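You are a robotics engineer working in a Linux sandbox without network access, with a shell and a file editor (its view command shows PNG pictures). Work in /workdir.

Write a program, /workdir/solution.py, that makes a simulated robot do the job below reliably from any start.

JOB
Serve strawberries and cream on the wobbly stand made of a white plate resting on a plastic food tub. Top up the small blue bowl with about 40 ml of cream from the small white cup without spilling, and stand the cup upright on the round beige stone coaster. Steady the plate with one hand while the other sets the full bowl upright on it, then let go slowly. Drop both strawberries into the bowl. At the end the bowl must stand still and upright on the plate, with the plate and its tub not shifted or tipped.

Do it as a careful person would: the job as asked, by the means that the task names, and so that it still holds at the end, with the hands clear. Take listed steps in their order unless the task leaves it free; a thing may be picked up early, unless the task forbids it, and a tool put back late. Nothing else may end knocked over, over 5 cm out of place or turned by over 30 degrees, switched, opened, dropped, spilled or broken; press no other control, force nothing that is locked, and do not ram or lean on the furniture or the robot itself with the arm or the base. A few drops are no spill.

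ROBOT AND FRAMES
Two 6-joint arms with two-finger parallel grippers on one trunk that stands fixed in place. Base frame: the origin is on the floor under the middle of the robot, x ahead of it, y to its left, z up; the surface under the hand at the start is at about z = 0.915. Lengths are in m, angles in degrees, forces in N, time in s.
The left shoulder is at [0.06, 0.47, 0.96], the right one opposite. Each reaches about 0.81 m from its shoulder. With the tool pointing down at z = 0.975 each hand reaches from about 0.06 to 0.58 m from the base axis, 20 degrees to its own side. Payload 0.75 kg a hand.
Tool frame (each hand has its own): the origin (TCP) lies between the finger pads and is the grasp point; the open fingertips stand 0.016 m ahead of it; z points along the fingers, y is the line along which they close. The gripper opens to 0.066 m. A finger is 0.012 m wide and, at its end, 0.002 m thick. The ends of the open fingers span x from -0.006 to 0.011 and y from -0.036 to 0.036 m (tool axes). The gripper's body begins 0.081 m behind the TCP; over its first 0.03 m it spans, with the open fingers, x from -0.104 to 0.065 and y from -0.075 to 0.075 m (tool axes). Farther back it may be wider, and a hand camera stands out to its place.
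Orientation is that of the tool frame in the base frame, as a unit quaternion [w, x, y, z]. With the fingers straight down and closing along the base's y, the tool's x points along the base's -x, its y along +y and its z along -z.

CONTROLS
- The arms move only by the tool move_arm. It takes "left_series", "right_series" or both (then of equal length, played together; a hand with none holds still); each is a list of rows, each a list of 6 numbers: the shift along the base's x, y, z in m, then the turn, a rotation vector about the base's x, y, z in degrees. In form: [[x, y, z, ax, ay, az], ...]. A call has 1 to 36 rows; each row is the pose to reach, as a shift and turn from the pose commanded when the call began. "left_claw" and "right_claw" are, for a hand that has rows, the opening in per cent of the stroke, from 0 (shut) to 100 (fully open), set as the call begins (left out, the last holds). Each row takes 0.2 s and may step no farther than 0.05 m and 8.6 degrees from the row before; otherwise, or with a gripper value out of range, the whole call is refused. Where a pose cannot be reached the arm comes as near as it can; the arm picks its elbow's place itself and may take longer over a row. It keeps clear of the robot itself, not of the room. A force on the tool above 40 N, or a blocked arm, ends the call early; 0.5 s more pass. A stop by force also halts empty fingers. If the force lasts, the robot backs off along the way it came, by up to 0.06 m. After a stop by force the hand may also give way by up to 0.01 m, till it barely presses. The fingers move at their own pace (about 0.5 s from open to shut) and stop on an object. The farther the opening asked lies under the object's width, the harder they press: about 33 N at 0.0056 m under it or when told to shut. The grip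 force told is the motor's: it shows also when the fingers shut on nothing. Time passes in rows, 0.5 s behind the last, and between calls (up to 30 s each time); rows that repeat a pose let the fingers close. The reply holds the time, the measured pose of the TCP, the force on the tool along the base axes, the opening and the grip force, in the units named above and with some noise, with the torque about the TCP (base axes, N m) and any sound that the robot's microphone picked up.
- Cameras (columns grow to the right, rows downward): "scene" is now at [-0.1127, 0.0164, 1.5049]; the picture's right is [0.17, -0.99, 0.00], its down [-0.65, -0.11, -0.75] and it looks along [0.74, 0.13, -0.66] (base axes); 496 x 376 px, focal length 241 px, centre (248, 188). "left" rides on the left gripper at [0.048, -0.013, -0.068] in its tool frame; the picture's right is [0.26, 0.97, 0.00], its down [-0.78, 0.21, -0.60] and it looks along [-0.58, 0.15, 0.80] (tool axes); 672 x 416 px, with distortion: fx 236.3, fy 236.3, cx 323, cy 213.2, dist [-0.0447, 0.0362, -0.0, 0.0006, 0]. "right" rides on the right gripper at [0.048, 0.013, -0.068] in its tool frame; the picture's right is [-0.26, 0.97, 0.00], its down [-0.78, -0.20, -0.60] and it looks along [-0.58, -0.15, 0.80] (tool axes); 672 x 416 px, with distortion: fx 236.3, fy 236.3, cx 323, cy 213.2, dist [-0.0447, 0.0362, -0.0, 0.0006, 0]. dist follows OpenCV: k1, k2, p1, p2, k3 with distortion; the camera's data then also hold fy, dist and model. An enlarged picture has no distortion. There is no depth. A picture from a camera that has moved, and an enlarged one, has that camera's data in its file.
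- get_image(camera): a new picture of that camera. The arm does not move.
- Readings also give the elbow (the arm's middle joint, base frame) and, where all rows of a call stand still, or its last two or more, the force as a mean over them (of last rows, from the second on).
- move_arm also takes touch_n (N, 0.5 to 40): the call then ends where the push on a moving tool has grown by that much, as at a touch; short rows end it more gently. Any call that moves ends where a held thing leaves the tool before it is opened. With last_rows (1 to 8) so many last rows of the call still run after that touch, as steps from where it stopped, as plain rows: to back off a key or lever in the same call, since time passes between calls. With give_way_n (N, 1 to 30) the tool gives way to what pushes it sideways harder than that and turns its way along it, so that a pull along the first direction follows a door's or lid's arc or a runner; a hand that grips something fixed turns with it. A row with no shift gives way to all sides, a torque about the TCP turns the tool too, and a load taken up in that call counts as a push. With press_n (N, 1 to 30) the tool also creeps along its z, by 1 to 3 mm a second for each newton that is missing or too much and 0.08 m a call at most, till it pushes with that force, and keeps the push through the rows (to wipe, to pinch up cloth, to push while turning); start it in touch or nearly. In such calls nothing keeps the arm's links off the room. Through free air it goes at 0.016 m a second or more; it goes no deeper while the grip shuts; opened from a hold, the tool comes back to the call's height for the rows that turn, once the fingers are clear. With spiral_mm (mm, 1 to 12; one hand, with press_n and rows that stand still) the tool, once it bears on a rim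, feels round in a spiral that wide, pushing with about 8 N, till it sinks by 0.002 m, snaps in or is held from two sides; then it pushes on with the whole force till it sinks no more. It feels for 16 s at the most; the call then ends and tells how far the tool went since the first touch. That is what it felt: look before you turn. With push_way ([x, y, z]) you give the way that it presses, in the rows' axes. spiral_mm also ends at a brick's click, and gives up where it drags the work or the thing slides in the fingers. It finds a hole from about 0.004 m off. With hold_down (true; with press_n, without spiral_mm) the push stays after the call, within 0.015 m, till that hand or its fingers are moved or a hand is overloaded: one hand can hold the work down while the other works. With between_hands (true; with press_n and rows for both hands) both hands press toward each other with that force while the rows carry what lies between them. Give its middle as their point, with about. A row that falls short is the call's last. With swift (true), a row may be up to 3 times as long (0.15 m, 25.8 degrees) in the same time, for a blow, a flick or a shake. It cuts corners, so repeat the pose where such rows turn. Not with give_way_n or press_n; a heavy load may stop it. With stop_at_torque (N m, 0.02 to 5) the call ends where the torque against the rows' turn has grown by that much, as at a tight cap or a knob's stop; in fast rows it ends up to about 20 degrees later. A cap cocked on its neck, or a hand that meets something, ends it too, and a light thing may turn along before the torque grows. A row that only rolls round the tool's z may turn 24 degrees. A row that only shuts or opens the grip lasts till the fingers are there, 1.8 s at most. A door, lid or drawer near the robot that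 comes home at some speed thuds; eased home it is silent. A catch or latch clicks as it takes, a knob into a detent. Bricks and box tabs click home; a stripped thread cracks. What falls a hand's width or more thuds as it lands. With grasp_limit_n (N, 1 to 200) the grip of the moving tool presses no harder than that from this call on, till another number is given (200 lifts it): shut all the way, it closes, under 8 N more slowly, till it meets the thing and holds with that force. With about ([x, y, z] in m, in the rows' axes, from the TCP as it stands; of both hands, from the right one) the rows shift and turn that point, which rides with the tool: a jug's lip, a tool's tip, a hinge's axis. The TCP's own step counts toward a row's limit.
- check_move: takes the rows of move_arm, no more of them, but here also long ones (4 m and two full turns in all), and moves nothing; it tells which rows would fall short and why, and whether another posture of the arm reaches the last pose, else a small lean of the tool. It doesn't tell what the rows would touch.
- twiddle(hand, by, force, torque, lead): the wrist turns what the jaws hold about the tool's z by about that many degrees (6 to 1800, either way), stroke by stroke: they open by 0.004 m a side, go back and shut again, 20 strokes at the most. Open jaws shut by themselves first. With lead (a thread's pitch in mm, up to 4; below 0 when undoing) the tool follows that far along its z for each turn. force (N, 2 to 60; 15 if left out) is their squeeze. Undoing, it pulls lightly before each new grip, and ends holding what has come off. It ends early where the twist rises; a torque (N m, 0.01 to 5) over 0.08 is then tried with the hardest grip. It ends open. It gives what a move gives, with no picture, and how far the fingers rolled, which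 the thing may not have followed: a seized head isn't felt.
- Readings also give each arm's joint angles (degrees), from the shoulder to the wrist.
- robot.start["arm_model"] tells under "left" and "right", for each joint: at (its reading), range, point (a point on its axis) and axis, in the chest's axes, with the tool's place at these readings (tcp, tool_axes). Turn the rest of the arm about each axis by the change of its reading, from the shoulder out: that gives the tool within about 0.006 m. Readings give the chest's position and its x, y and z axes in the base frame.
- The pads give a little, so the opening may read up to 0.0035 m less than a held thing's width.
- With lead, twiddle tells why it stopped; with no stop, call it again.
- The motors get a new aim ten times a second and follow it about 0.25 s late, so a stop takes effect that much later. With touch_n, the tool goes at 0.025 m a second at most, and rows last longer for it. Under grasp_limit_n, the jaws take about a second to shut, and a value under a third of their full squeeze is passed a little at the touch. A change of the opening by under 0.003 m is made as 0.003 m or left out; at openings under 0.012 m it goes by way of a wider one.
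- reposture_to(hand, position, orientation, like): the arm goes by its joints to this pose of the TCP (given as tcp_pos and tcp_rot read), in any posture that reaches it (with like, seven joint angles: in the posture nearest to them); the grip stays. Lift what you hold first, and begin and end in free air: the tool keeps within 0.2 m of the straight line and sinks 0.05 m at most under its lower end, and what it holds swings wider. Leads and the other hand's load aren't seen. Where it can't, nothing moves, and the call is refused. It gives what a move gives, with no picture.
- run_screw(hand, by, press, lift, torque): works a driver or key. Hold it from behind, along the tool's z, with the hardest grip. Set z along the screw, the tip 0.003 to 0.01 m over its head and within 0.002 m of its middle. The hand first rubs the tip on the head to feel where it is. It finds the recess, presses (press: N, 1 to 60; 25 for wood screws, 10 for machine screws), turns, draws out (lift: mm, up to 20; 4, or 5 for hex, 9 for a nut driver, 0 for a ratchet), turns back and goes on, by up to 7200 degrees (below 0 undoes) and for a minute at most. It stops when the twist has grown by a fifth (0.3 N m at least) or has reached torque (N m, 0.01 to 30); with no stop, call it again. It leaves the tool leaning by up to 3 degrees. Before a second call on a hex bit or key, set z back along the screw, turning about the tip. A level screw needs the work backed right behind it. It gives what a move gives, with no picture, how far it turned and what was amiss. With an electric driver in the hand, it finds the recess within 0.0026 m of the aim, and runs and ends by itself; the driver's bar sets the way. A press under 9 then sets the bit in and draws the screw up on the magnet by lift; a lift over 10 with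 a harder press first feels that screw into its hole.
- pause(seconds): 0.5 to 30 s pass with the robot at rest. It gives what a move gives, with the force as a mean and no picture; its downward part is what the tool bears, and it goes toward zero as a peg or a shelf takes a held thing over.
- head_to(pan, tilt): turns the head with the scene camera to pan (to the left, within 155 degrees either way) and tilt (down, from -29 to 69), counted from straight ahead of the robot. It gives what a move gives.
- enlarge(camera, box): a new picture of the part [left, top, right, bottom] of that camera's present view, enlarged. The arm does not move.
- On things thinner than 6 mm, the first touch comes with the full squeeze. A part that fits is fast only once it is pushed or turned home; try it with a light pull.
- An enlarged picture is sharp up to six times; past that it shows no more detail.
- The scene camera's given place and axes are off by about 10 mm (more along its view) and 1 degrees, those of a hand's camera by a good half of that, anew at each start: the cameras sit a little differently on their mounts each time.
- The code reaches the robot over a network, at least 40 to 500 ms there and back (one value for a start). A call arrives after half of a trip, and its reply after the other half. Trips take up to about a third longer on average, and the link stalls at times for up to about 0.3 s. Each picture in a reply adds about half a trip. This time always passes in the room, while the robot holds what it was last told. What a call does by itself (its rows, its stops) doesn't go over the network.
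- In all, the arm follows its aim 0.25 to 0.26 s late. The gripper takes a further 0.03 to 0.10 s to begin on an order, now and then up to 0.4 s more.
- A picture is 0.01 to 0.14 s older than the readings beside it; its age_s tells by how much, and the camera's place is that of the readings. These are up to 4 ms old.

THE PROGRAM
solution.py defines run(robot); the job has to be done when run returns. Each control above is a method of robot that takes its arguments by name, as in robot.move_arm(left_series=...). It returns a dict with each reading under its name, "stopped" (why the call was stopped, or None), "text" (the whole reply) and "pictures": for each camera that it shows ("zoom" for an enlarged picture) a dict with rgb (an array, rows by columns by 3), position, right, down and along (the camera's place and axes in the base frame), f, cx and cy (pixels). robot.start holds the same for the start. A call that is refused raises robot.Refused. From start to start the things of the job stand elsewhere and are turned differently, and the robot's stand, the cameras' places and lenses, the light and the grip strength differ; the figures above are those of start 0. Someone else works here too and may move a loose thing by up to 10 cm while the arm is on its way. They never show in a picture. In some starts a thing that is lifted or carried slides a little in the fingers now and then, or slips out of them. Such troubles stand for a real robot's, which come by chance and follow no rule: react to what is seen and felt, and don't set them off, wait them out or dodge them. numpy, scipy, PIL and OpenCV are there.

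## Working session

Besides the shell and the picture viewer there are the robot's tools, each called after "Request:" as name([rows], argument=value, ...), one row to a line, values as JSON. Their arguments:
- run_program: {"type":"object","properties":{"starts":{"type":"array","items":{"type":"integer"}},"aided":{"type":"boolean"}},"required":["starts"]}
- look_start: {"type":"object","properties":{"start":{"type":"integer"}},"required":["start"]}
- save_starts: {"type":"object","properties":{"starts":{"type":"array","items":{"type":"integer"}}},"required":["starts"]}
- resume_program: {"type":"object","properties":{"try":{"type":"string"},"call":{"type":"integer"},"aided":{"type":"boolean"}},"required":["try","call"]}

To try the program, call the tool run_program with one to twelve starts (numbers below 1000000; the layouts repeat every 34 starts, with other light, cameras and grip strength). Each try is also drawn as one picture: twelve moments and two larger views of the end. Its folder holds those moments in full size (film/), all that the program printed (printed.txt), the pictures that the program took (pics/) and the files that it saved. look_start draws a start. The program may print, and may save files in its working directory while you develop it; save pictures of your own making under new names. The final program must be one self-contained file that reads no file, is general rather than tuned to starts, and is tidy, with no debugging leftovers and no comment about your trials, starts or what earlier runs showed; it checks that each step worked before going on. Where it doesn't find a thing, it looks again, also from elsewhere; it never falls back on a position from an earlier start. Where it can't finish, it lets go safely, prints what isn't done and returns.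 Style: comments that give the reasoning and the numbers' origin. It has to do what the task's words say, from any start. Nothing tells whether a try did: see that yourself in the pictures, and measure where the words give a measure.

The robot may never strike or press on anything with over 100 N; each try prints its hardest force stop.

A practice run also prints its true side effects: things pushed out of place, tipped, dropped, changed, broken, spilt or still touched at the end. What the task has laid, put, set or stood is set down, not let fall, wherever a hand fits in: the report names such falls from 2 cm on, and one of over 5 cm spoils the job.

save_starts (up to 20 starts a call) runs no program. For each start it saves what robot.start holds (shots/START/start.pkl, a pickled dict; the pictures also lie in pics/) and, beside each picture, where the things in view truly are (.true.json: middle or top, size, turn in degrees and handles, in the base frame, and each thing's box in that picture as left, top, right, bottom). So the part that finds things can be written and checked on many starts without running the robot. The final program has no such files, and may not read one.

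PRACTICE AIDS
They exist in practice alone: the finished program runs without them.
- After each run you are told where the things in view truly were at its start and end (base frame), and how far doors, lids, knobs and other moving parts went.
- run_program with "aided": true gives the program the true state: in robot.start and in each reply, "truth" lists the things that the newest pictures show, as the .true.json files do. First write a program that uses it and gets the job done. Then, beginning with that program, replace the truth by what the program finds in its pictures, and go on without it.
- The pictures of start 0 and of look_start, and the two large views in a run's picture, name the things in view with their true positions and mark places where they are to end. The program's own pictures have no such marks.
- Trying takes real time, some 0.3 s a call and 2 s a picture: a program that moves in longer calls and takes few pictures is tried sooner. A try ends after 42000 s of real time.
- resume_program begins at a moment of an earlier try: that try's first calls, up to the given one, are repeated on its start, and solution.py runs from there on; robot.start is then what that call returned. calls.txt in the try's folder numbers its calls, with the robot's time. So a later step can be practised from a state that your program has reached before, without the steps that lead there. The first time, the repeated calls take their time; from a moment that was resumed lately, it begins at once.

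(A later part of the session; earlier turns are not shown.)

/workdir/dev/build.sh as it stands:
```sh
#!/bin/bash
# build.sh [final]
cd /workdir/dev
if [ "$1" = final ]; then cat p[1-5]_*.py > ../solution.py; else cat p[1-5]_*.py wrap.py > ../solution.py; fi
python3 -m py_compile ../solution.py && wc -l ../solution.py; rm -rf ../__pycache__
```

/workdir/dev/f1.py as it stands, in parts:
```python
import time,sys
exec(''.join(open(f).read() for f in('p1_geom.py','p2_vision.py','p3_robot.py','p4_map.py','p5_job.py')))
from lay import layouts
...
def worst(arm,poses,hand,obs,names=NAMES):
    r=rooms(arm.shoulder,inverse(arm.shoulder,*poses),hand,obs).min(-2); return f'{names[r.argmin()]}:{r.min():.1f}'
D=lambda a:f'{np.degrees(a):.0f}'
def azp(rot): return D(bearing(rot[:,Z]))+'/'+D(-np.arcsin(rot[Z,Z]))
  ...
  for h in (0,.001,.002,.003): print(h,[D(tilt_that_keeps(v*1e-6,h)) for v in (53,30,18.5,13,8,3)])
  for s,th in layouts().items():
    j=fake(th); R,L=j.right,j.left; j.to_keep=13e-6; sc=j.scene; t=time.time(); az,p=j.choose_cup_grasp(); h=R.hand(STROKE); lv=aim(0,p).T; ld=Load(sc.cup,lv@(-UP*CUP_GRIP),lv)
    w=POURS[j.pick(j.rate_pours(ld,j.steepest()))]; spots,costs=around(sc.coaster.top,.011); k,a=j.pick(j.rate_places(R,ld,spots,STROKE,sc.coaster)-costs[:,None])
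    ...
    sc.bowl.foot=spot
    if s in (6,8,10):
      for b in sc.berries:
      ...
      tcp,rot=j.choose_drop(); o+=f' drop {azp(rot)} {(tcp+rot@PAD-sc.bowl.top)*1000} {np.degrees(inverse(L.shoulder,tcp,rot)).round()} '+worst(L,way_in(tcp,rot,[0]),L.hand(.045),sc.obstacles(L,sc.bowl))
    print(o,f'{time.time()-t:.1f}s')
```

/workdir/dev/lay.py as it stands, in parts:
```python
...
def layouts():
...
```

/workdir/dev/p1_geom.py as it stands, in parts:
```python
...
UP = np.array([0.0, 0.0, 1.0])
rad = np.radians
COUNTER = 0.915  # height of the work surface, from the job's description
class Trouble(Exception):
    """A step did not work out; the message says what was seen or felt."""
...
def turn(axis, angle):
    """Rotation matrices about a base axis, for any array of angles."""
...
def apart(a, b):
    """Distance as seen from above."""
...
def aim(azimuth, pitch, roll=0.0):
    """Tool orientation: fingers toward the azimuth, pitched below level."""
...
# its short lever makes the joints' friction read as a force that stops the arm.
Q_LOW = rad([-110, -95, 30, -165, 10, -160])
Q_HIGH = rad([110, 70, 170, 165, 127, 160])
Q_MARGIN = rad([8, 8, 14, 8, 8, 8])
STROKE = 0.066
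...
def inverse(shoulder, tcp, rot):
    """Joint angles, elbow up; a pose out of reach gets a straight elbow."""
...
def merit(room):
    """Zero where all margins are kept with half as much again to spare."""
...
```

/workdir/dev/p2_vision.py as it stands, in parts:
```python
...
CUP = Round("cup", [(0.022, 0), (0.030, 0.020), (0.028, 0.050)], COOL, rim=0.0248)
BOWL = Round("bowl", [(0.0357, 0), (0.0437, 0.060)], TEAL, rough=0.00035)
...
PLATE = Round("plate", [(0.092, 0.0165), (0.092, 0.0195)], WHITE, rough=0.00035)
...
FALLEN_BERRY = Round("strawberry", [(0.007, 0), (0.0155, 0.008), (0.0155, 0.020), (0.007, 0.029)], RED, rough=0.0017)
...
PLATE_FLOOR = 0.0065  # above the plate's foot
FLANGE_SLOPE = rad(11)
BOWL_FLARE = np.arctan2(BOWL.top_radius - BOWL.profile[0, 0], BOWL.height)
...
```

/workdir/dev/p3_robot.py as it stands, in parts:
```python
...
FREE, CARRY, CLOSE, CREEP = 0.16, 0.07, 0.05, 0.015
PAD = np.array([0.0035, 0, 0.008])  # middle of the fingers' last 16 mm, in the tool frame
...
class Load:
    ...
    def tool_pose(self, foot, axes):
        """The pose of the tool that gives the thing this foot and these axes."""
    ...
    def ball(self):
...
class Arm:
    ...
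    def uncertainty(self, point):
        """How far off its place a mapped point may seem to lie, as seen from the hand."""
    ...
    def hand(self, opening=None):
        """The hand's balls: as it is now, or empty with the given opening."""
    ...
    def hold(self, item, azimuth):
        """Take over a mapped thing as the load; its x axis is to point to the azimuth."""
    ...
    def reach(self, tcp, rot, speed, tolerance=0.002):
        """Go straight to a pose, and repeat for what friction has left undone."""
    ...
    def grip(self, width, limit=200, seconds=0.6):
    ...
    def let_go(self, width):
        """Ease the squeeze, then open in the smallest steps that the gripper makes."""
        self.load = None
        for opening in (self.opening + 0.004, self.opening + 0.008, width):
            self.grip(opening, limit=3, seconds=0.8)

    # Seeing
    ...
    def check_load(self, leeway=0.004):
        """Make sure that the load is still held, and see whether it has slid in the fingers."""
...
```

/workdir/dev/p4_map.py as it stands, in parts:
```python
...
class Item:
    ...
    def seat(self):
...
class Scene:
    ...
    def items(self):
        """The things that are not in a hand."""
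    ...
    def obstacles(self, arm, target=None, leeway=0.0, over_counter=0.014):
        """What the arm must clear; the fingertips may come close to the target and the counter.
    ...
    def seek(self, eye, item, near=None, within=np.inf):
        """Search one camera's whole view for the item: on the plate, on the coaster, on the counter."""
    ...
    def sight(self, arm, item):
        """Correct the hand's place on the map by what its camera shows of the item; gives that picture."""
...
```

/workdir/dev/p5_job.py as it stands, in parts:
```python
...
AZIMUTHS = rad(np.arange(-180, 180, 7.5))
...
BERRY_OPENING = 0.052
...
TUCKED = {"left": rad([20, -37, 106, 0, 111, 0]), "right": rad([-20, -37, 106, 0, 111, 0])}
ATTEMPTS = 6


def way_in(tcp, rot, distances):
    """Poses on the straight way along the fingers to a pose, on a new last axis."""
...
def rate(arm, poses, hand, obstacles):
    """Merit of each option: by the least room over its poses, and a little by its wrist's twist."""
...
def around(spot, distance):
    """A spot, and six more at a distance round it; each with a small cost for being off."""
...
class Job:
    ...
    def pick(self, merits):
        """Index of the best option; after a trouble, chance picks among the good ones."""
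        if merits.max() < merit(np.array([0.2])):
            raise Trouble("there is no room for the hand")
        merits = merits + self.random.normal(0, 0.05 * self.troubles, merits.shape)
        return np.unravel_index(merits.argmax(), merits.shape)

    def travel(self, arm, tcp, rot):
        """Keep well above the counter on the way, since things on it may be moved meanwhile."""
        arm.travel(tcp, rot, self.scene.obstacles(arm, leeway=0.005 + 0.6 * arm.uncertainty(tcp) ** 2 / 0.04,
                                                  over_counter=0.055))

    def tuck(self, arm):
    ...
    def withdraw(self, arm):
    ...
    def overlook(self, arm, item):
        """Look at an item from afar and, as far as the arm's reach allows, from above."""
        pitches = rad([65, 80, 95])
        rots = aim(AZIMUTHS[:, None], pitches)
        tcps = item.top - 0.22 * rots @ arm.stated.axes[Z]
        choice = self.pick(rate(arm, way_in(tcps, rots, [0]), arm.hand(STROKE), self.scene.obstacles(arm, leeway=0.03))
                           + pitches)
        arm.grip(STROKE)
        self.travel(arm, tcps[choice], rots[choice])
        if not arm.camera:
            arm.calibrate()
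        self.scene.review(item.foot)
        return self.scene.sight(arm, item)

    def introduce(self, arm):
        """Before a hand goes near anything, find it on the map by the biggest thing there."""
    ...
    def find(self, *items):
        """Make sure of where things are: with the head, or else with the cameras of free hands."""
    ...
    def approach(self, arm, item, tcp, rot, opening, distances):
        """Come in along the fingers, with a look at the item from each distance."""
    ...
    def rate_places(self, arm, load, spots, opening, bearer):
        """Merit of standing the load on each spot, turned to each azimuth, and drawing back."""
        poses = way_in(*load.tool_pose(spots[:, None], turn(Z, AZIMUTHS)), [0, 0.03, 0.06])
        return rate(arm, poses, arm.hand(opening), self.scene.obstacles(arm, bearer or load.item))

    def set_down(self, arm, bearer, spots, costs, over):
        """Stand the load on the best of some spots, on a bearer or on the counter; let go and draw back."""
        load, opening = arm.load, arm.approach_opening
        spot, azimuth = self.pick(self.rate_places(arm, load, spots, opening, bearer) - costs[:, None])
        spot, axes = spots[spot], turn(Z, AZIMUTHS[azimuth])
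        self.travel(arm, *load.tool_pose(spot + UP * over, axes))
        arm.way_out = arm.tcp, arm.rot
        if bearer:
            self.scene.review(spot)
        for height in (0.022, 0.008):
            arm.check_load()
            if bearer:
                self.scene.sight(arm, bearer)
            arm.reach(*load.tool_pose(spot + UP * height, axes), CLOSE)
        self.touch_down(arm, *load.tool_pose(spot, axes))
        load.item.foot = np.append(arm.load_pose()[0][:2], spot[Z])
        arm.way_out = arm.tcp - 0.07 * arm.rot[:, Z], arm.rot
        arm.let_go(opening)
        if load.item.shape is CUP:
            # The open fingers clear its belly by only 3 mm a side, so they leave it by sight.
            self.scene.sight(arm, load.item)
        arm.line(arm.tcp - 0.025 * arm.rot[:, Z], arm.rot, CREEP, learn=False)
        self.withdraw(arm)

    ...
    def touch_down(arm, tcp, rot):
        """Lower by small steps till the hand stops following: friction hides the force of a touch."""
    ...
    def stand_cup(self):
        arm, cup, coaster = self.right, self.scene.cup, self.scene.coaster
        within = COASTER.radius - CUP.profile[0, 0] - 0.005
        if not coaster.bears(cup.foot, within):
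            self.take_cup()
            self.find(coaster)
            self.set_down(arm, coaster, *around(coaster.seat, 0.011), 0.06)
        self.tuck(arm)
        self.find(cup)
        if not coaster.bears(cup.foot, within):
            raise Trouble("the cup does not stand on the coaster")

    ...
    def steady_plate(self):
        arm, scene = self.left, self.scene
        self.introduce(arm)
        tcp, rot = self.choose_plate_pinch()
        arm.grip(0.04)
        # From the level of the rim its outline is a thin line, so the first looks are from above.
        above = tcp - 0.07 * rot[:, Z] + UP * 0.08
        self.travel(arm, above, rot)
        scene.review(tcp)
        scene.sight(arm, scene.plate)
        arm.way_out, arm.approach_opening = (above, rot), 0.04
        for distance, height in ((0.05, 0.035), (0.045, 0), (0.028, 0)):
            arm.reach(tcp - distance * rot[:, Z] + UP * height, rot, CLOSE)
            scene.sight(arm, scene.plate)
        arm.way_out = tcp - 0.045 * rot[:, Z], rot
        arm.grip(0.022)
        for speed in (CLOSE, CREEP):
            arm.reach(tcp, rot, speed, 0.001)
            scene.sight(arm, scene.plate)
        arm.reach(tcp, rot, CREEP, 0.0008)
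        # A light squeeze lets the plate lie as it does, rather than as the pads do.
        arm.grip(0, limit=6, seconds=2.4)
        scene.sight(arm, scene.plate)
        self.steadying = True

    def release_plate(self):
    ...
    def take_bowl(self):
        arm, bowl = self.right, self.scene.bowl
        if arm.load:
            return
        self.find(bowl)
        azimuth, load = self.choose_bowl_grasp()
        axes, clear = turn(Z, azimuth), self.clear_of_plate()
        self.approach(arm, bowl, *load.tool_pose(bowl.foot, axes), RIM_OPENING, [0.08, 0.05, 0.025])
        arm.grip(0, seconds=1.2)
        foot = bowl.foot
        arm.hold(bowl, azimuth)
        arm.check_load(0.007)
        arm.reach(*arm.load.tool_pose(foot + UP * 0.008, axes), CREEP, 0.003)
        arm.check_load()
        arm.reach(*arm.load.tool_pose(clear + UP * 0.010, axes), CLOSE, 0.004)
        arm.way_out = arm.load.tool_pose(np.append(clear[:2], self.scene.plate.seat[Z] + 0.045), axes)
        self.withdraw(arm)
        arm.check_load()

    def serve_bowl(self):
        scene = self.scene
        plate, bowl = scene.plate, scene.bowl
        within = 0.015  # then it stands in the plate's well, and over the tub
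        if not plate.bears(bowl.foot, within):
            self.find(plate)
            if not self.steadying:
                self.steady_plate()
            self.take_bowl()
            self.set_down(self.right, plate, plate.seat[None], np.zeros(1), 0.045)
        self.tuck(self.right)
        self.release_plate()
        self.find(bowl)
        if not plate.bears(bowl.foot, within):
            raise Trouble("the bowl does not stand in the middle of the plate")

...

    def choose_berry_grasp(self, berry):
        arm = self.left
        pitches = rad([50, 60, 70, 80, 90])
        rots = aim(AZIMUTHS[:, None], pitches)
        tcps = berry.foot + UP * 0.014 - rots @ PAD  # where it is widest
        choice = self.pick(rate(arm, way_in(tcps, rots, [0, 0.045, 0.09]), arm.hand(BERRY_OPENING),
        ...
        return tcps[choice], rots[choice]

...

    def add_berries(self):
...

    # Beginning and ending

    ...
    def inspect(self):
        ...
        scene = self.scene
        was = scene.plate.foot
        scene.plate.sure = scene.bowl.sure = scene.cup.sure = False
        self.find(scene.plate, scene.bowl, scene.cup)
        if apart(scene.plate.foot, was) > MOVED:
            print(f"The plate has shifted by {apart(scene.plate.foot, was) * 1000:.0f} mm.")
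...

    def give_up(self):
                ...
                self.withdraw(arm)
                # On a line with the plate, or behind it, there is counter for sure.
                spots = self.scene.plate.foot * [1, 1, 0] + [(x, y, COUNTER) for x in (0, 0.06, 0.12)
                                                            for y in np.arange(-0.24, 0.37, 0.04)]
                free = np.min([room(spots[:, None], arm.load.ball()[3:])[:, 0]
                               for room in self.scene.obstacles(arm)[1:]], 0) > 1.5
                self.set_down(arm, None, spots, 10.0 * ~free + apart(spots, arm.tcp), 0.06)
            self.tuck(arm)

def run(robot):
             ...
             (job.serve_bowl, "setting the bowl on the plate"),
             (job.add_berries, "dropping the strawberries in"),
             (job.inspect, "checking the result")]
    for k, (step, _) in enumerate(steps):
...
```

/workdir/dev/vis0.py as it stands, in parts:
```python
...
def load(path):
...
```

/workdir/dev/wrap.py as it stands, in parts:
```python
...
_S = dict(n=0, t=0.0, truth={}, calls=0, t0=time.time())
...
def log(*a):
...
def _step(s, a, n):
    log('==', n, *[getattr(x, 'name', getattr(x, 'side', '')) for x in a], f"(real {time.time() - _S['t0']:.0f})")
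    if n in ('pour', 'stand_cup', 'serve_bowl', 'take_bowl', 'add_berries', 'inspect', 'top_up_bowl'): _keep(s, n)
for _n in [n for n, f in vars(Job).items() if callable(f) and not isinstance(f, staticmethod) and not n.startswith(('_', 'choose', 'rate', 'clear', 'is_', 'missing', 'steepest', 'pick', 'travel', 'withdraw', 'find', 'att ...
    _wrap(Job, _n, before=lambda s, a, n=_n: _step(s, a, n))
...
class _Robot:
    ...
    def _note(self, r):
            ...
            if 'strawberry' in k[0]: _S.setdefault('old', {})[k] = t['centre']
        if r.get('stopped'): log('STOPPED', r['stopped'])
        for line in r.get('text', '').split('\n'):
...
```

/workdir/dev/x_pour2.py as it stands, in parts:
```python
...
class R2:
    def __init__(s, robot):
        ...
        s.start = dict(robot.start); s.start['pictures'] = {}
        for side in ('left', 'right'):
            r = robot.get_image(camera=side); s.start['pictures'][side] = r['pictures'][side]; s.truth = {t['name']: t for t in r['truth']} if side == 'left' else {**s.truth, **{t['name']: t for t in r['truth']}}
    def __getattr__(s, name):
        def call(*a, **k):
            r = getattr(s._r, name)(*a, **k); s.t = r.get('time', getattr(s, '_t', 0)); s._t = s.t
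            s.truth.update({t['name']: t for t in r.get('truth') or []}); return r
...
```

```bash
cd /workdir/dev && sed -i 's/Q_LOW = rad(\[-110, -95, 30,/Q_LOW = rad([-110, -95, 22,/; s/Q_MARGIN = rad(\[8, 8, 14,/Q_MARGIN = rad([8, 8, 20,/' p1_geom.py && python3 - <<'E'
s=open('f1.py').read()
s=s.replace("return f'{names[r.argmin()]}:{r.min():.1f}'","return f'{names[r.argmin()]}:{r.min():.1f} e{np.degrees(inverse(arm.shoulder,*poses)[...,2].min()):.0f}'")
open('f1.py','w').write(s)
E
python3 f1.py 2>&1 | cut -c1-330 | tail -n +5
```

```text
 0 cup -22/39 tv:1.0 e79 pour 7,-10,16 tv:0.6 e49 put 22,0 tv:1.3 e85 | plate -120/11 counter:1.7 e58 | bowl 7 -5/59 s-1 tv:1.5 e94 put 60 joints:1.9 e60 2.6s
 2 cup -60/42 tv:0.9 e62 pour 7,0,0 tv:1.3 e58 put 7,1 plate:1.1 e85 | plate -112/11 counter:1.7 e69 | bowl 45 32/59 s-1 bowl:1.5 e112 put 60 arm:2.2 e74 2.6s
 3 cup -53/42 cup:1.2 e50 pour 0,0,0 joints:1.1 e44 put -7,6 plate:0.9 e69 | plate -120/11 counter:1.7 e58 | bowl 53 40/59 s-1 bowl:1.5 e104 put 60 joints:1.9 e60 1.8s
 4 cup -60/42 joints:1.0 e43 pour -15,0,8 joints:1.1 e44 put 22,0 plate:1.5 e70 | plate -68/11 counter:1.7 e94 | bowl 38 25/59 s-1 bowl:1.5 e106 put 75 arm:1.6 e67 1.7s
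 5 cup -38/42 tv:0.9 e46 pour 53,-30,16 tv:0.5 e37 put 0,1 plate:0.9 e61 | plate -68/11 counter:1.7 e94 | bowl 30 17/59 s-1 bowl:1.5 e94 put 75 arm:1.6 e67 0.9s
 6 cup -45/55 cup:1.2 e76 pour -30,0,0 joints:1.6 e69 put 15,0 plate:1.8 e66 | plate -68/11 joints:1.4 e71 | bowl 7 20/59 s1 bowl:1.5 e117 put 22 joints:2.9 e81 | b -45/70 joints:1.5 e52 | b -38/70 b:1.9 e86 drop -60/8 [-6.  10.4 20.1] [-54.  57.  29. -26.  13.  26.] joints:0.4 e29 3.0s
 7 cup -38/46 cup:1.2 e64 pour 38,-10,0 tv:1.3 e67 put 22,0 plate:1.6 e66 | plate -68/11 counter:1.7 e94 | bowl 38 25/59 s-1 bowl:1.5 e117 put 75 arm:1.6 e67 2.8s
 8 cup -68/46 tv:1.0 e60 pour -7,0,0 tv:1.4 e64 put 0,1 plate:1.3 e87 | plate -112/11 counter:1.7 e59 | bowl 45 25/69 s-1 bowl:2.0 e104 put 60 arm:2.2 e69 | b -45/70 b:1.9 e97 | b -30/70 b:1.9 e116 drop -60/35 [0.  0.  4.4] [-57.  28.  67.  -4.  30.   5.] bowl:1.3 e67 2.9s
 9 cup -60/46 cup:1.2 e51 pour 38,0,0 joints:1.4 e70 put 22,0 plate:1.6 e66 | plate -68/11 counter:1.7 e94 | bowl 38 25/59 s-1 bowl:1.5 e119 put 75 arm:1.6 e67 3.0s
10 cup -38/42 tv:1.2 e55 pour 22,0,0 joints:1.5 e61 put 22,0 plate:1.5 e78 | plate -105/11 counter:1.7 e67 | bowl 30 43/59 s1 bowl:1.5 e113 put 38 joints:2.1 e64 | b -38/70 b:1.9 e95 | b -23/70 b:1.9 e113 drop -53/50 [0. 0. 2.] [-52.  35.  49.  -1.  57.   1.] joints:1.3 e49 2.9s
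11 cup -45/46 cup:1.2 e56 pour -7,0,0 joints:1.5 e60 put 22,0 plate:1.6 e66 | plate -68/11 counter:1.7 e94 | bowl 15 28/59 s1 bowl:1.5 e113 put 30 joints:2.1 e63 2.4s
12 cup -45/42 cup:1.2 e57 pour 7,10,0 plate:1.1 e48 put 22,0 bowl:1.1 e83 | plate -120/11 counter:1.7 e58 | bowl 60 47/59 s-1 bowl:1.5 e104 put 60 joints:1.9 e60 1.7s
13 cup -53/46 cup:1.2 e58 pour 38,-10,0 tv:1.5 e75 put 22,0 cup:1.6 e66 | plate -68/11 counter:1.7 e94 | bowl 38 25/59 s-1 bowl:1.5 e121 put 75 arm:1.6 e67 3.1s
14 cup -38/42 cup:1.2 e77 pour 0,-20,8 tv:0.9 e64 put 22,0 joints:1.2 e91 | plate -112/11 counter:1.7 e69 | bowl 7 -12/69 s-1 tv:1.6 e95 put 60 joints:1.6 e55 3.2s
15 cup -38/42 cup:1.2 e57 pour 45,0,0 joints:1.5 e82 put 22,0 tv:1.3 e83 | plate -120/11 counter:1.7 e58 | bowl 60 47/59 s-1 bowl:1.5 e124 put 60 joints:1.9 e60 3.1s
16 cup -38/50 cup:1.2 e56 pour 98,0,0 tv:1.4 e64 put 15,0 plate:1.4 e73 | plate -120/11 counter:1.7 e58 | bowl 68 55/59 s-1 bowl:1.5 e115 put 60 joints:1.9 e60 2.6s
17 cup -53/50 joints:1.2 e45 pour 68,-30,8 bowl:0.9 e47 put 30,0 bowl:1.3 e60 | plate -68/11 counter:1.7 e94 | bowl 38 25/59 s-1 bowl:1.5 e99 put 75 arm:1.6 e67 1.4s
18 cup -45/46 cup:1.2 e86 pour 7,-10,0 tv:1.2 e73 put 22,0 joints:1.5 e95 | plate -112/11 counter:1.7 e59 | bowl 38 18/69 s-1 bowl:2.0 e110 put 60 arm:2.2 e69 3.2s
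19 cup -45/39 cup:1.2 e61 pour 30,0,0 joints:1.4 e54 put 22,0 tv:1.3 e85 | plate -120/11 counter:1.7 e58 | bowl 60 47/59 s-1 bowl:1.5 e109 put 60 joints:1.9 e60 2.4s
22 cup -53/46 cup:1.2 e58 pour -7,0,0 joints:1.5 e58 put 22,0 plate:1.6 e66 | plate -68/11 counter:1.7 e94 | bowl 15 28/59 s1 bowl:1.5 e112 put 30 joints:2.1 e63 2.6s
23 cup -53/46 cup:1.2 e81 pour -7,-10,8 tv:0.9 e66 put 22,0 joints:1.5 e95 | plate -112/11 counter:1.7 e59 | bowl 38 1/77 s-1 tv:1.6 e96 put 68 joints:1.6 e54 3.1s
25 cup -60/39 tv:0.8 e76 pour 60,0,0 joints:1.5 e83 put 7,6 plate:1.0 e98 | plate -112/11 counter:1.7 e59 | bowl 38 50/59 s1 bowl:1.5 e123 put 38 arm:2.7 e84 3.4s
26 cup -30/42 cup:1.2 e58 pour 15,0,8 tv:1.3 e61 put 22,0 plate:1.5 e78 | plate -105/11 counter:1.7 e67 | bowl 45 32/59 s-1 bowl:1.5 e114 put 53 arm:1.9 e62 2.6s
28 cup -30/46 cup:1.2 e58 pour 38,0,0 joints:1.5 e70 put 22,0 plate:1.6 e66 | plate -68/11 counter:1.7 e94 | bowl 38 25/59 s-1 bowl:1.5 e119 put 75 arm:1.6 e67 3.2s
29 cup -53/42 tv:1.0 e61 pour 0,0,0 joints:1.2 e46 put 0,1 plate:0.9 e70 | plate -120/11 counter:1.7 e58 | bowl 53 40/59 s-1 bowl:1.5 e105 put 60 joints:1.9 e60 1.9s
30 cup -68/36 tv:0.5 e54 pour 0,-10,16 tv:0.8 e56 put 15,6 plate:1.4 e86 | plate -120/11 counter:1.7 e58 | bowl 15 2/59 s-1 tv:1.5 e99 put 60 joints:1.9 e60 2.7s
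31 cup -30/46 cup:1.2 e69 pour 38,-10,0 tv:1.3 e72 put 15,0 plate:1.1 e77 | plate -120/11 counter:1.7 e58 | bowl 53 40/59 s-1 bowl:1.5 e120 put 60 joints:1.9 e60 3.1s
32 cup -53/39 tv:1.1 e63 pour 7,0,0 joints:1.5 e52 put 22,0 tv:1.3 e85 | plate -120/11 counter:1.7 e58 | bowl 60 47/59 s-1 bowl:1.5 e106 put 60 joints:1.9 e60 2.1s
33 cup -53/39 tv:0.4 e72 pour 15,0,0 plate:1.5 e55 put 22,1 bowl:0.7 e91 | plate -112/11 counter:1.7 e69 | bowl 53 40/59 s-1 plate:1.5 e109 put 60 arm:2.2 e74 2.4s
34 cup -22/39 tv:1.0 e79 pour 7,-10,16 tv:0.6 e49 put 22,0 tv:1.3 e85 | plate -120/11 counter:1.7 e58 | bowl 7 -5/59 s-1 tv:1.5 e94 put 60 joints:1.9 e60 2.3s
35 cup -53/39 tv:0.9 e56 pour 68,0,0 joints:1.9 e72 put 22,0 tv:1.3 e85 | plate -120/11 counter:1.7 e58 | bowl 68 55/59 s-1 bowl:1.5 e118 put 60 joints:1.9 e60 3.0s
```

```bash
cd /workdir/dev && python3 - <<'E'
s=open('p5_job.py').read()
def rep(a,b):
    global s
    assert s.count(a)==1,(s.count(a),a)
    s=s.replace(a,b)
rep('''        if merits.max() < merit(np.array([0.2])):''','''        if merits.max() < merit(np.array([0.1])):''')
rep('''self.random.normal(0, 0.05 * self.troubles, merits.shape)''','''self.random.normal(0, 0.08 * self.troubles, merits.shape)''')
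rep('''        arm.travel(tcp, rot, self.scene.obstacles(arm, leeway=0.005 + 0.6 * arm.uncertainty(tcp) ** 2 / 0.04,
                                                  over_counter=0.055))
''','''        leeway = 0.005 + arm.uncertainty(arm.tcp) / 2
        arm.travel(tcp, rot, self.scene.obstacles(arm, leeway=leeway, over_counter=0.055))
''')
rep('''        pitches = rad([65, 80, 95])
        rots = aim(AZIMUTHS[:, None], pitches)
        tcps = item.top - 0.22 * rots @ arm.stated.axes[Z]
        choice = self.pick(rate(arm, way_in(tcps, rots, [0]), arm.hand(STROKE), self.scene.obstacles(arm, leeway=0.03))
                           + pitches)
        arm.grip(STROKE)
        self.travel(arm, tcps[choice], rots[choice])
''','''        pitches, distances = rad([60, 70, 80, 95]), np.array([0.22, 0.28, 0.34, 0.4])[:, None, None]
        rots = aim(AZIMUTHS[:, None], pitches)
        tcps = item.top - distances[..., None] * (rots @ arm.stated.axes[Z])
        merits = rate(arm, way_in(tcps, rots, [0]), arm.hand(STROKE), self.scene.obstacles(arm, leeway=0.03))
        choice = self.pick(merits + pitches - 3 * distances)
        arm.grip(STROKE)
        self.travel(arm, tcps[choice], rots[choice[1:]])
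''')
rep('''        """Merit of standing the load on each spot, turned to each azimuth, and drawing back."""
        poses = way_in(*load.tool_pose(spots[:, None], turn(Z, AZIMUTHS)), [0, 0.03, 0.06])
        return rate(arm, poses, arm.hand(opening), self.scene.obstacles(arm, bearer or load.item))

    def set_down(self, arm, bearer, spots, costs, over):
''','''        """Merit of bringing the load down on each spot, turned to each azimuth, and drawing back."""
        tcps, rots = way_in(*load.tool_pose(spots[:, None], turn(Z, AZIMUTHS)), [0, 0, 0.03, 0.06])
        tcps[..., 0, Z] += HOVER
        return rate(arm, (tcps, rots), arm.hand(opening), self.scene.obstacles(arm, bearer or load.item))

    def free_spots(self, arm):
        """Places on the counter with room for the load. In line with the plate there is counter for sure."""
        spots = self.scene.plate.foot * [1, 1, 0] + [(x, y, COUNTER) for x in (-0.06, -0.02, 0.02, 0.06, 0.12)
                                                    for y in np.arange(-0.24, 0.37, 0.04)]
        room = [obstacle(spots[:, None], arm.load.ball()[3:])[:, 0] for obstacle in self.scene.obstacles(arm)[1:]]
        return spots[np.min(room, 0) > 1.5]

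    def set_down(self, arm, bearer, spots, costs):
''')
rep('''load.tool_pose(spot + UP * over, axes))''','''load.tool_pose(spot + UP * HOVER, axes))''')
rep('''        self.touch_down(arm, *load.tool_pose(spot, axes))
''','''        if load.item.shape in (CUP, BOWL):
            self.touch_down(arm, *load.tool_pose(spot, axes))
        else:
            arm.reach(*load.tool_pose(spot + UP * 0.001, axes), CREEP)  # fruit is too soft to press down
''')
rep('''*around(coaster.seat, 0.011), 0.06)''','''*around(coaster.seat, 0.011))''')
rep('''plate.seat[None], np.zeros(1), 0.045)''','''plate.seat[None], np.zeros(1))''')
rep('''np.append(clear[:2], self.scene.plate.seat[Z] + 0.045)''','''np.append(clear[:2], self.scene.plate.seat[Z] + HOVER)''')
rep('''ATTEMPTS = 6
''','''HOVER = 0.045  # a load arrives this far over its place, well above the plate's rim
ATTEMPTS = 6
''')
rep('''        arm.grip(0, limit=6, seconds=2.4)
        scene.sight(arm, scene.plate)
''','''        arm.grip(0, limit=6, seconds=2.4)
        if not 0.002 < arm.opening < 0.009:  # the flange is 4 mm thick
            raise Trouble("the fingers did not close on the plate")
''')
a=s.index('    def choose_berry_grasp'); b=s.index('    # Beginning and ending')
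s=s[:a]+'''    def berry_grasps(self, arm, berry):
        """Merits and poses of the ways to take a strawberry where it is widest."""
        pitches = rad([45, 52, 60, 70, 80, 90])
        rots = aim(AZIMUTHS[:, None], pitches)
        tcps = berry.foot + UP * 0.014 - rots @ PAD
        merits = rate(arm, way_in(tcps, rots, [0, 0.045, 0.09]), arm.hand(BERRY_OPENING),
                      self.scene.obstacles(arm, berry))
        return merits - 0.5 * (pitches - rad(70)) ** 2, tcps, rots

    def take_berry(self, arm, berry):
        if arm.load:
            return
        self.find(berry)
        self.introduce(arm)
        merits, tcps, rots = self.berry_grasps(arm, berry)
        choice = self.pick(merits)
        self.approach(arm, berry, tcps[choice], rots[choice], BERRY_OPENING, [0.09, 0.045])
        arm.grip(0, limit=3, seconds=2.4)  # soft food keeps a dent from 7 N on
        if not 0.018 < arm.opening < 0.042:
            raise Trouble("the fingers did not close on the strawberry")
        arm.hold(berry, 0.0)
        self.withdraw(arm)
        arm.check_load()

    def drops(self, arm):
        """Merits and poses with the pads in the bowl's mouth: the lower and the more central, the better."""
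        bowl = self.scene.bowl
        spots, costs = around(bowl.top, 0.012)
        pitches, lifts = rad([16, 25, 35, 50, 65]), np.array([0, 0.01, 0.02])
        rots = aim(AZIMUTHS[:, None], pitches)
        # Flatter fingers must stay higher to clear the near rim.
        heights = lifts[:, None, None] + np.maximum(0.024 - 0.028 * np.tan(pitches), 0.002)
        tcps = spots[:, None, None, None] + UP * heights[..., None] - rots @ PAD
        poses = tcps[..., None, :] + UP * [[0], [HOVER]], rots[..., None, :, :]
        merits = rate(arm, poses, arm.hand(0.045), self.scene.obstacles(arm, bowl))
        return merits - costs[:, None, None, None] - 30 * heights, tcps, rots

    def drop_berry(self, arm):
        scene = self.scene
        merits, tcps, rots = self.drops(arm)
        choice = self.pick(merits)
        tcp, rot = tcps[choice], rots[choice[2:]]
        self.travel(arm, tcp + UP * HOVER, rot)
        arm.way_out = tcp + UP * HOVER, rot
        for height in (0.02, 0):
            scene.sight(arm, scene.bowl)
            arm.reach(tcp + UP * height, rot, CLOSE, 0.003)
        arm.check_load()
        berry, arm.load = arm.load.item, None
        arm.grip(0.045, limit=3)
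        self.withdraw(arm)
        # One that has bounced out would lie on the plate or beside it.
        berry.shape = FALLEN_BERRY
        berry.foot = scene.seek(self.head, berry, scene.bowl.foot, 0.2)
        if berry.foot is not None:
            raise Trouble("the strawberry has missed the bowl")
        scene.berries.remove(berry)

    def add_berry(self):
        """The strawberries lie on the left. Where that hand can't reach the bowl, it passes them to the right."""
        berry = self.scene.berries[0]
        self.find(self.scene.bowl)
        server, helper = self.arms
        if self.drops(server)[0].max() < self.drops(helper)[0].max() - DETOUR:
            server, helper = helper, server
        if not (server.load or helper.load):
            self.find(berry)
            if self.berry_grasps(server, berry)[0].max() < self.berry_grasps(helper, berry)[0].max() - DETOUR:
                self.tuck(server)
                self.take_berry(helper, berry)
        if helper.load:
            spots = self.free_spots(helper)
            gaps = apart(spots, self.scene.plate.foot) - PLATE.radius
            self.set_down(helper, None, spots, 5 * apart(spots, server.shoulder) + 30 * np.maximum(0.09 - gaps, 0))
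        self.tuck(helper)
        self.take_berry(server, berry)
        self.drop_berry(server)

'''+s[b:]
rep('''        was = scene.plate.foot
        scene.plate.sure''','''        was = scene.plate.foot
        for arm in self.arms:
            self.tuck(arm)
        scene.plate.sure''')
rep('''                # On a line with the plate, or behind it, there is counter for sure.
                spots = self.scene.plate.foot * [1, 1, 0] + [(x, y, COUNTER) for x in (0, 0.06, 0.12)
                                                            for y in np.arange(-0.24, 0.37, 0.04)]
                free = np.min([room(spots[:, None], arm.load.ball()[3:])[:, 0]
                               for room in self.scene.obstacles(arm)[1:]], 0) > 1.5
                self.set_down(arm, None, spots, 10.0 * ~free + apart(spots, arm.tcp), 0.06)
''','''                spots = self.free_spots(arm)
                self.set_down(arm, None, spots, apart(spots, arm.tcp))
''')
rep('''             (job.add_berries, "dropping the strawberries in"),
''','''             (job.add_berry, "dropping the first strawberry in"),
             (job.add_berry, "dropping the second strawberry in"),
''')
rep('''ATTEMPTS = 6
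''','''DETOUR = 2.5  # the merit that an extra step must gain: about what a room of 0.5 costs
ATTEMPTS = 6
''')
open('p5_job.py','w').write(s)

s=open('p3_robot.py').read()
rep('''        for opening in (self.opening + 0.004, self.opening + 0.008, width):
            self.grip(opening, limit=3, seconds=0.8)
''','''        for opening in (*np.arange(self.opening + 0.004, width - 0.003, 0.004)[:2], width):
            self.grip(opening, limit=3, seconds=0.8)
''')
open('p3_robot.py','w').write(s)
s=open('p2_vision.py').read()
rep("FLANGE_SLOPE = rad(11)","FLANGE_SLOPE = rad(13.5)")
open('p2_vision.py','w').write(s)

s=open('wrap.py').read()
rep("'add_berries'","'add_berry'")
rep("'choose', 'rate',","'choose', 'rate', 'berry_grasps', 'drops', 'free',")
rep('''        if r.get('stopped'): log''','''        for side in ('left', 'right'):
            f = np.linalg.norm(r.get(side + '_wrist_force', 0)); q = r.get(side + '_joint angles')
            if q and abs(f - _S.get(side, 0)) > 3 and f > 18: log(f'      force {side[0]} {f:.0f}', np.array(r[side + '_wrist_force']), 'q', np.array(q)[[1, 3, 5]])
            if q: _S[side] = f
        if r.get('stopped'): log''')
open('wrap.py','w').write(s)

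s=open('f1.py').read()
a=s.index("    if s in (6,8,10):"); b=s.index("    print(o,f")
s=s[:a]+'''    L.read=TUCKED['left']
    if s in (0,2,4,6,8,10):
      o+='\\n     '
      for A in (L,R):
        for b in sc.berries: o+=f' {A.side[0]} b {j.berry_grasps(A,b)[0].max():.1f}'
        m,tcps,rots=j.drops(A); c=np.unravel_index(m.argmax(),m.shape); tcp,rot=tcps[c],rots[c[2:]]
        o+=f' drop {m.max():.1f} {azp(rot)} {(tcp+rot@PAD-sc.bowl.top)*1000} {np.degrees(inverse(A.shoulder,tcp+UP*HOVER,rot)).round()} |'
'''+s[b:]
s=s.replace("for s,th in layouts().items():","for s,th in layouts().items():\n    if len(sys.argv)>1 and str(s) not in sys.argv[1:]: continue")
open('f1.py','w').write(s)
E
python3 f1.py 0 2 4 6 8 10 2>&1 | cut -c1-330 | tail -n +5
```

```text
 0 cup -22/39 tv:1.0 e79 pour 7,-10,16 tv:0.6 e49 put 22,0 tv:1.3 e85 | plate -120/13 joints:1.8 e58 | bowl 7 -5/59 s-1 tv:1.5 e94 put 68 joints:2.0 e63
      l b -0.0 l b -0.0 drop -0.1 -53/50 [0. 0. 2.] [-53.  18.  67.   0.  55.  -0.] | r b -100.0 r b -100.0 drop -0.1 53/50 [0. 0. 2.] [54. 22. 62. -1. 57.  2.] | 2.9s
 2 cup -60/42 tv:0.9 e62 pour 7,0,0 tv:1.3 e58 put 7,1 plate:1.1 e85 | plate -112/13 counter:2.1 e69 | bowl 45 32/59 s-1 bowl:1.5 e112 put 60 arm:2.1 e74
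      l b -0.0 l b -0.0 drop -0.1 -53/50 [0. 0. 2.] [-56.  28.  51.   3.  61.  -4.] | r b -100.0 r b -100.0 drop -0.1 53/50 [0. 0. 2.] [50. 13. 75.  2. 53. -3.] | 3.1s
 4 cup -60/42 joints:1.0 e43 pour -15,0,8 joints:1.1 e44 put 22,0 plate:1.5 e70 | plate -68/13 counter:2.1 e93 | bowl 38 25/59 s-1 bowl:1.5 e106 put 75 arm:1.6 e67
      l b -0.0 l b -0.0 drop -0.5 -53/25 [ 0.   0.  10.9] [-51.  39.  45.  -3.  32.   3.] | r b -100.0 r b -100.0 drop -0.1 37/50 [0. 0. 2.] [41. 20. 63. -3. 56.  4.] | 2.3s
 6 cup -45/55 cup:1.2 e76 pour -30,0,0 joints:1.6 e69 put 15,0 plate:1.8 e66 | plate -75/13 counter:1.9 e67 | bowl 7 20/59 s1 bowl:1.5 e117 put 22 arm:2.9 e81
      l b -0.0 l b -0.0 drop -100.1 -180/50 [0. 0. 2.] [-49.  60.  11. -39. 130. 111.] | r b -0.1 r b -100.0 drop -0.1 30/65 [0. 0. 2.] [32. 18. 61. -1. 76.  2.] | 3.5s
 8 cup -68/46 tv:1.0 e60 pour -7,0,0 tv:1.4 e64 put 0,1 plate:1.3 e87 | plate -112/13 joints:1.8 e58 | bowl 45 25/69 s-1 bowl:2.0 e104 put 60 arm:2.1 e69
      l b -0.0 l b -0.0 drop -0.2 -60/35 [0.  0.  4.4] [-57.  28.  59.  -4.  39.   4.] | r b -0.1 r b -100.0 drop -0.1 45/65 [0. 0. 2.] [48. 15. 66. -1. 74.  3.] | 3.3s
10 cup -38/42 tv:1.2 e55 pour 22,0,0 joints:1.5 e61 put 22,0 plate:1.5 e78 | plate -105/13 counter:2.1 e66 | bowl 30 43/59 s1 bowl:1.5 e113 put 38 joints:2.1 e64
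      l b -0.0 l b -0.0 drop -0.2 -53/35 [0.  0.  4.4] [-52.  25.  63.  -1.  37.   1.] | r b -100.0 r b -100.0 drop -0.1 45/50 [0. 0. 2.] [48. 20. 64. -2. 56.  3.] | 3.2s
```

```bash
cd /workdir/dev && python3 - <<'E'
s=open('p5_job.py').read()
a="self.rate_places(arm, load, spots, opening, bearer) - costs[:, None])"
assert s.count(a)==1
s=s.replace("        spot, azimuth = self.pick(self.rate_places(arm, load, spots, opening, bearer) - costs[:, None])","        merits = self.rate_places(arm, load, spots, opening, bearer)\n        spot, azimuth = self.pick(merits - costs[:, None] + costs.min())")
open('p5_job.py','w').write(s)
E
./build.sh
```

```text
1913 ../solution.py
```

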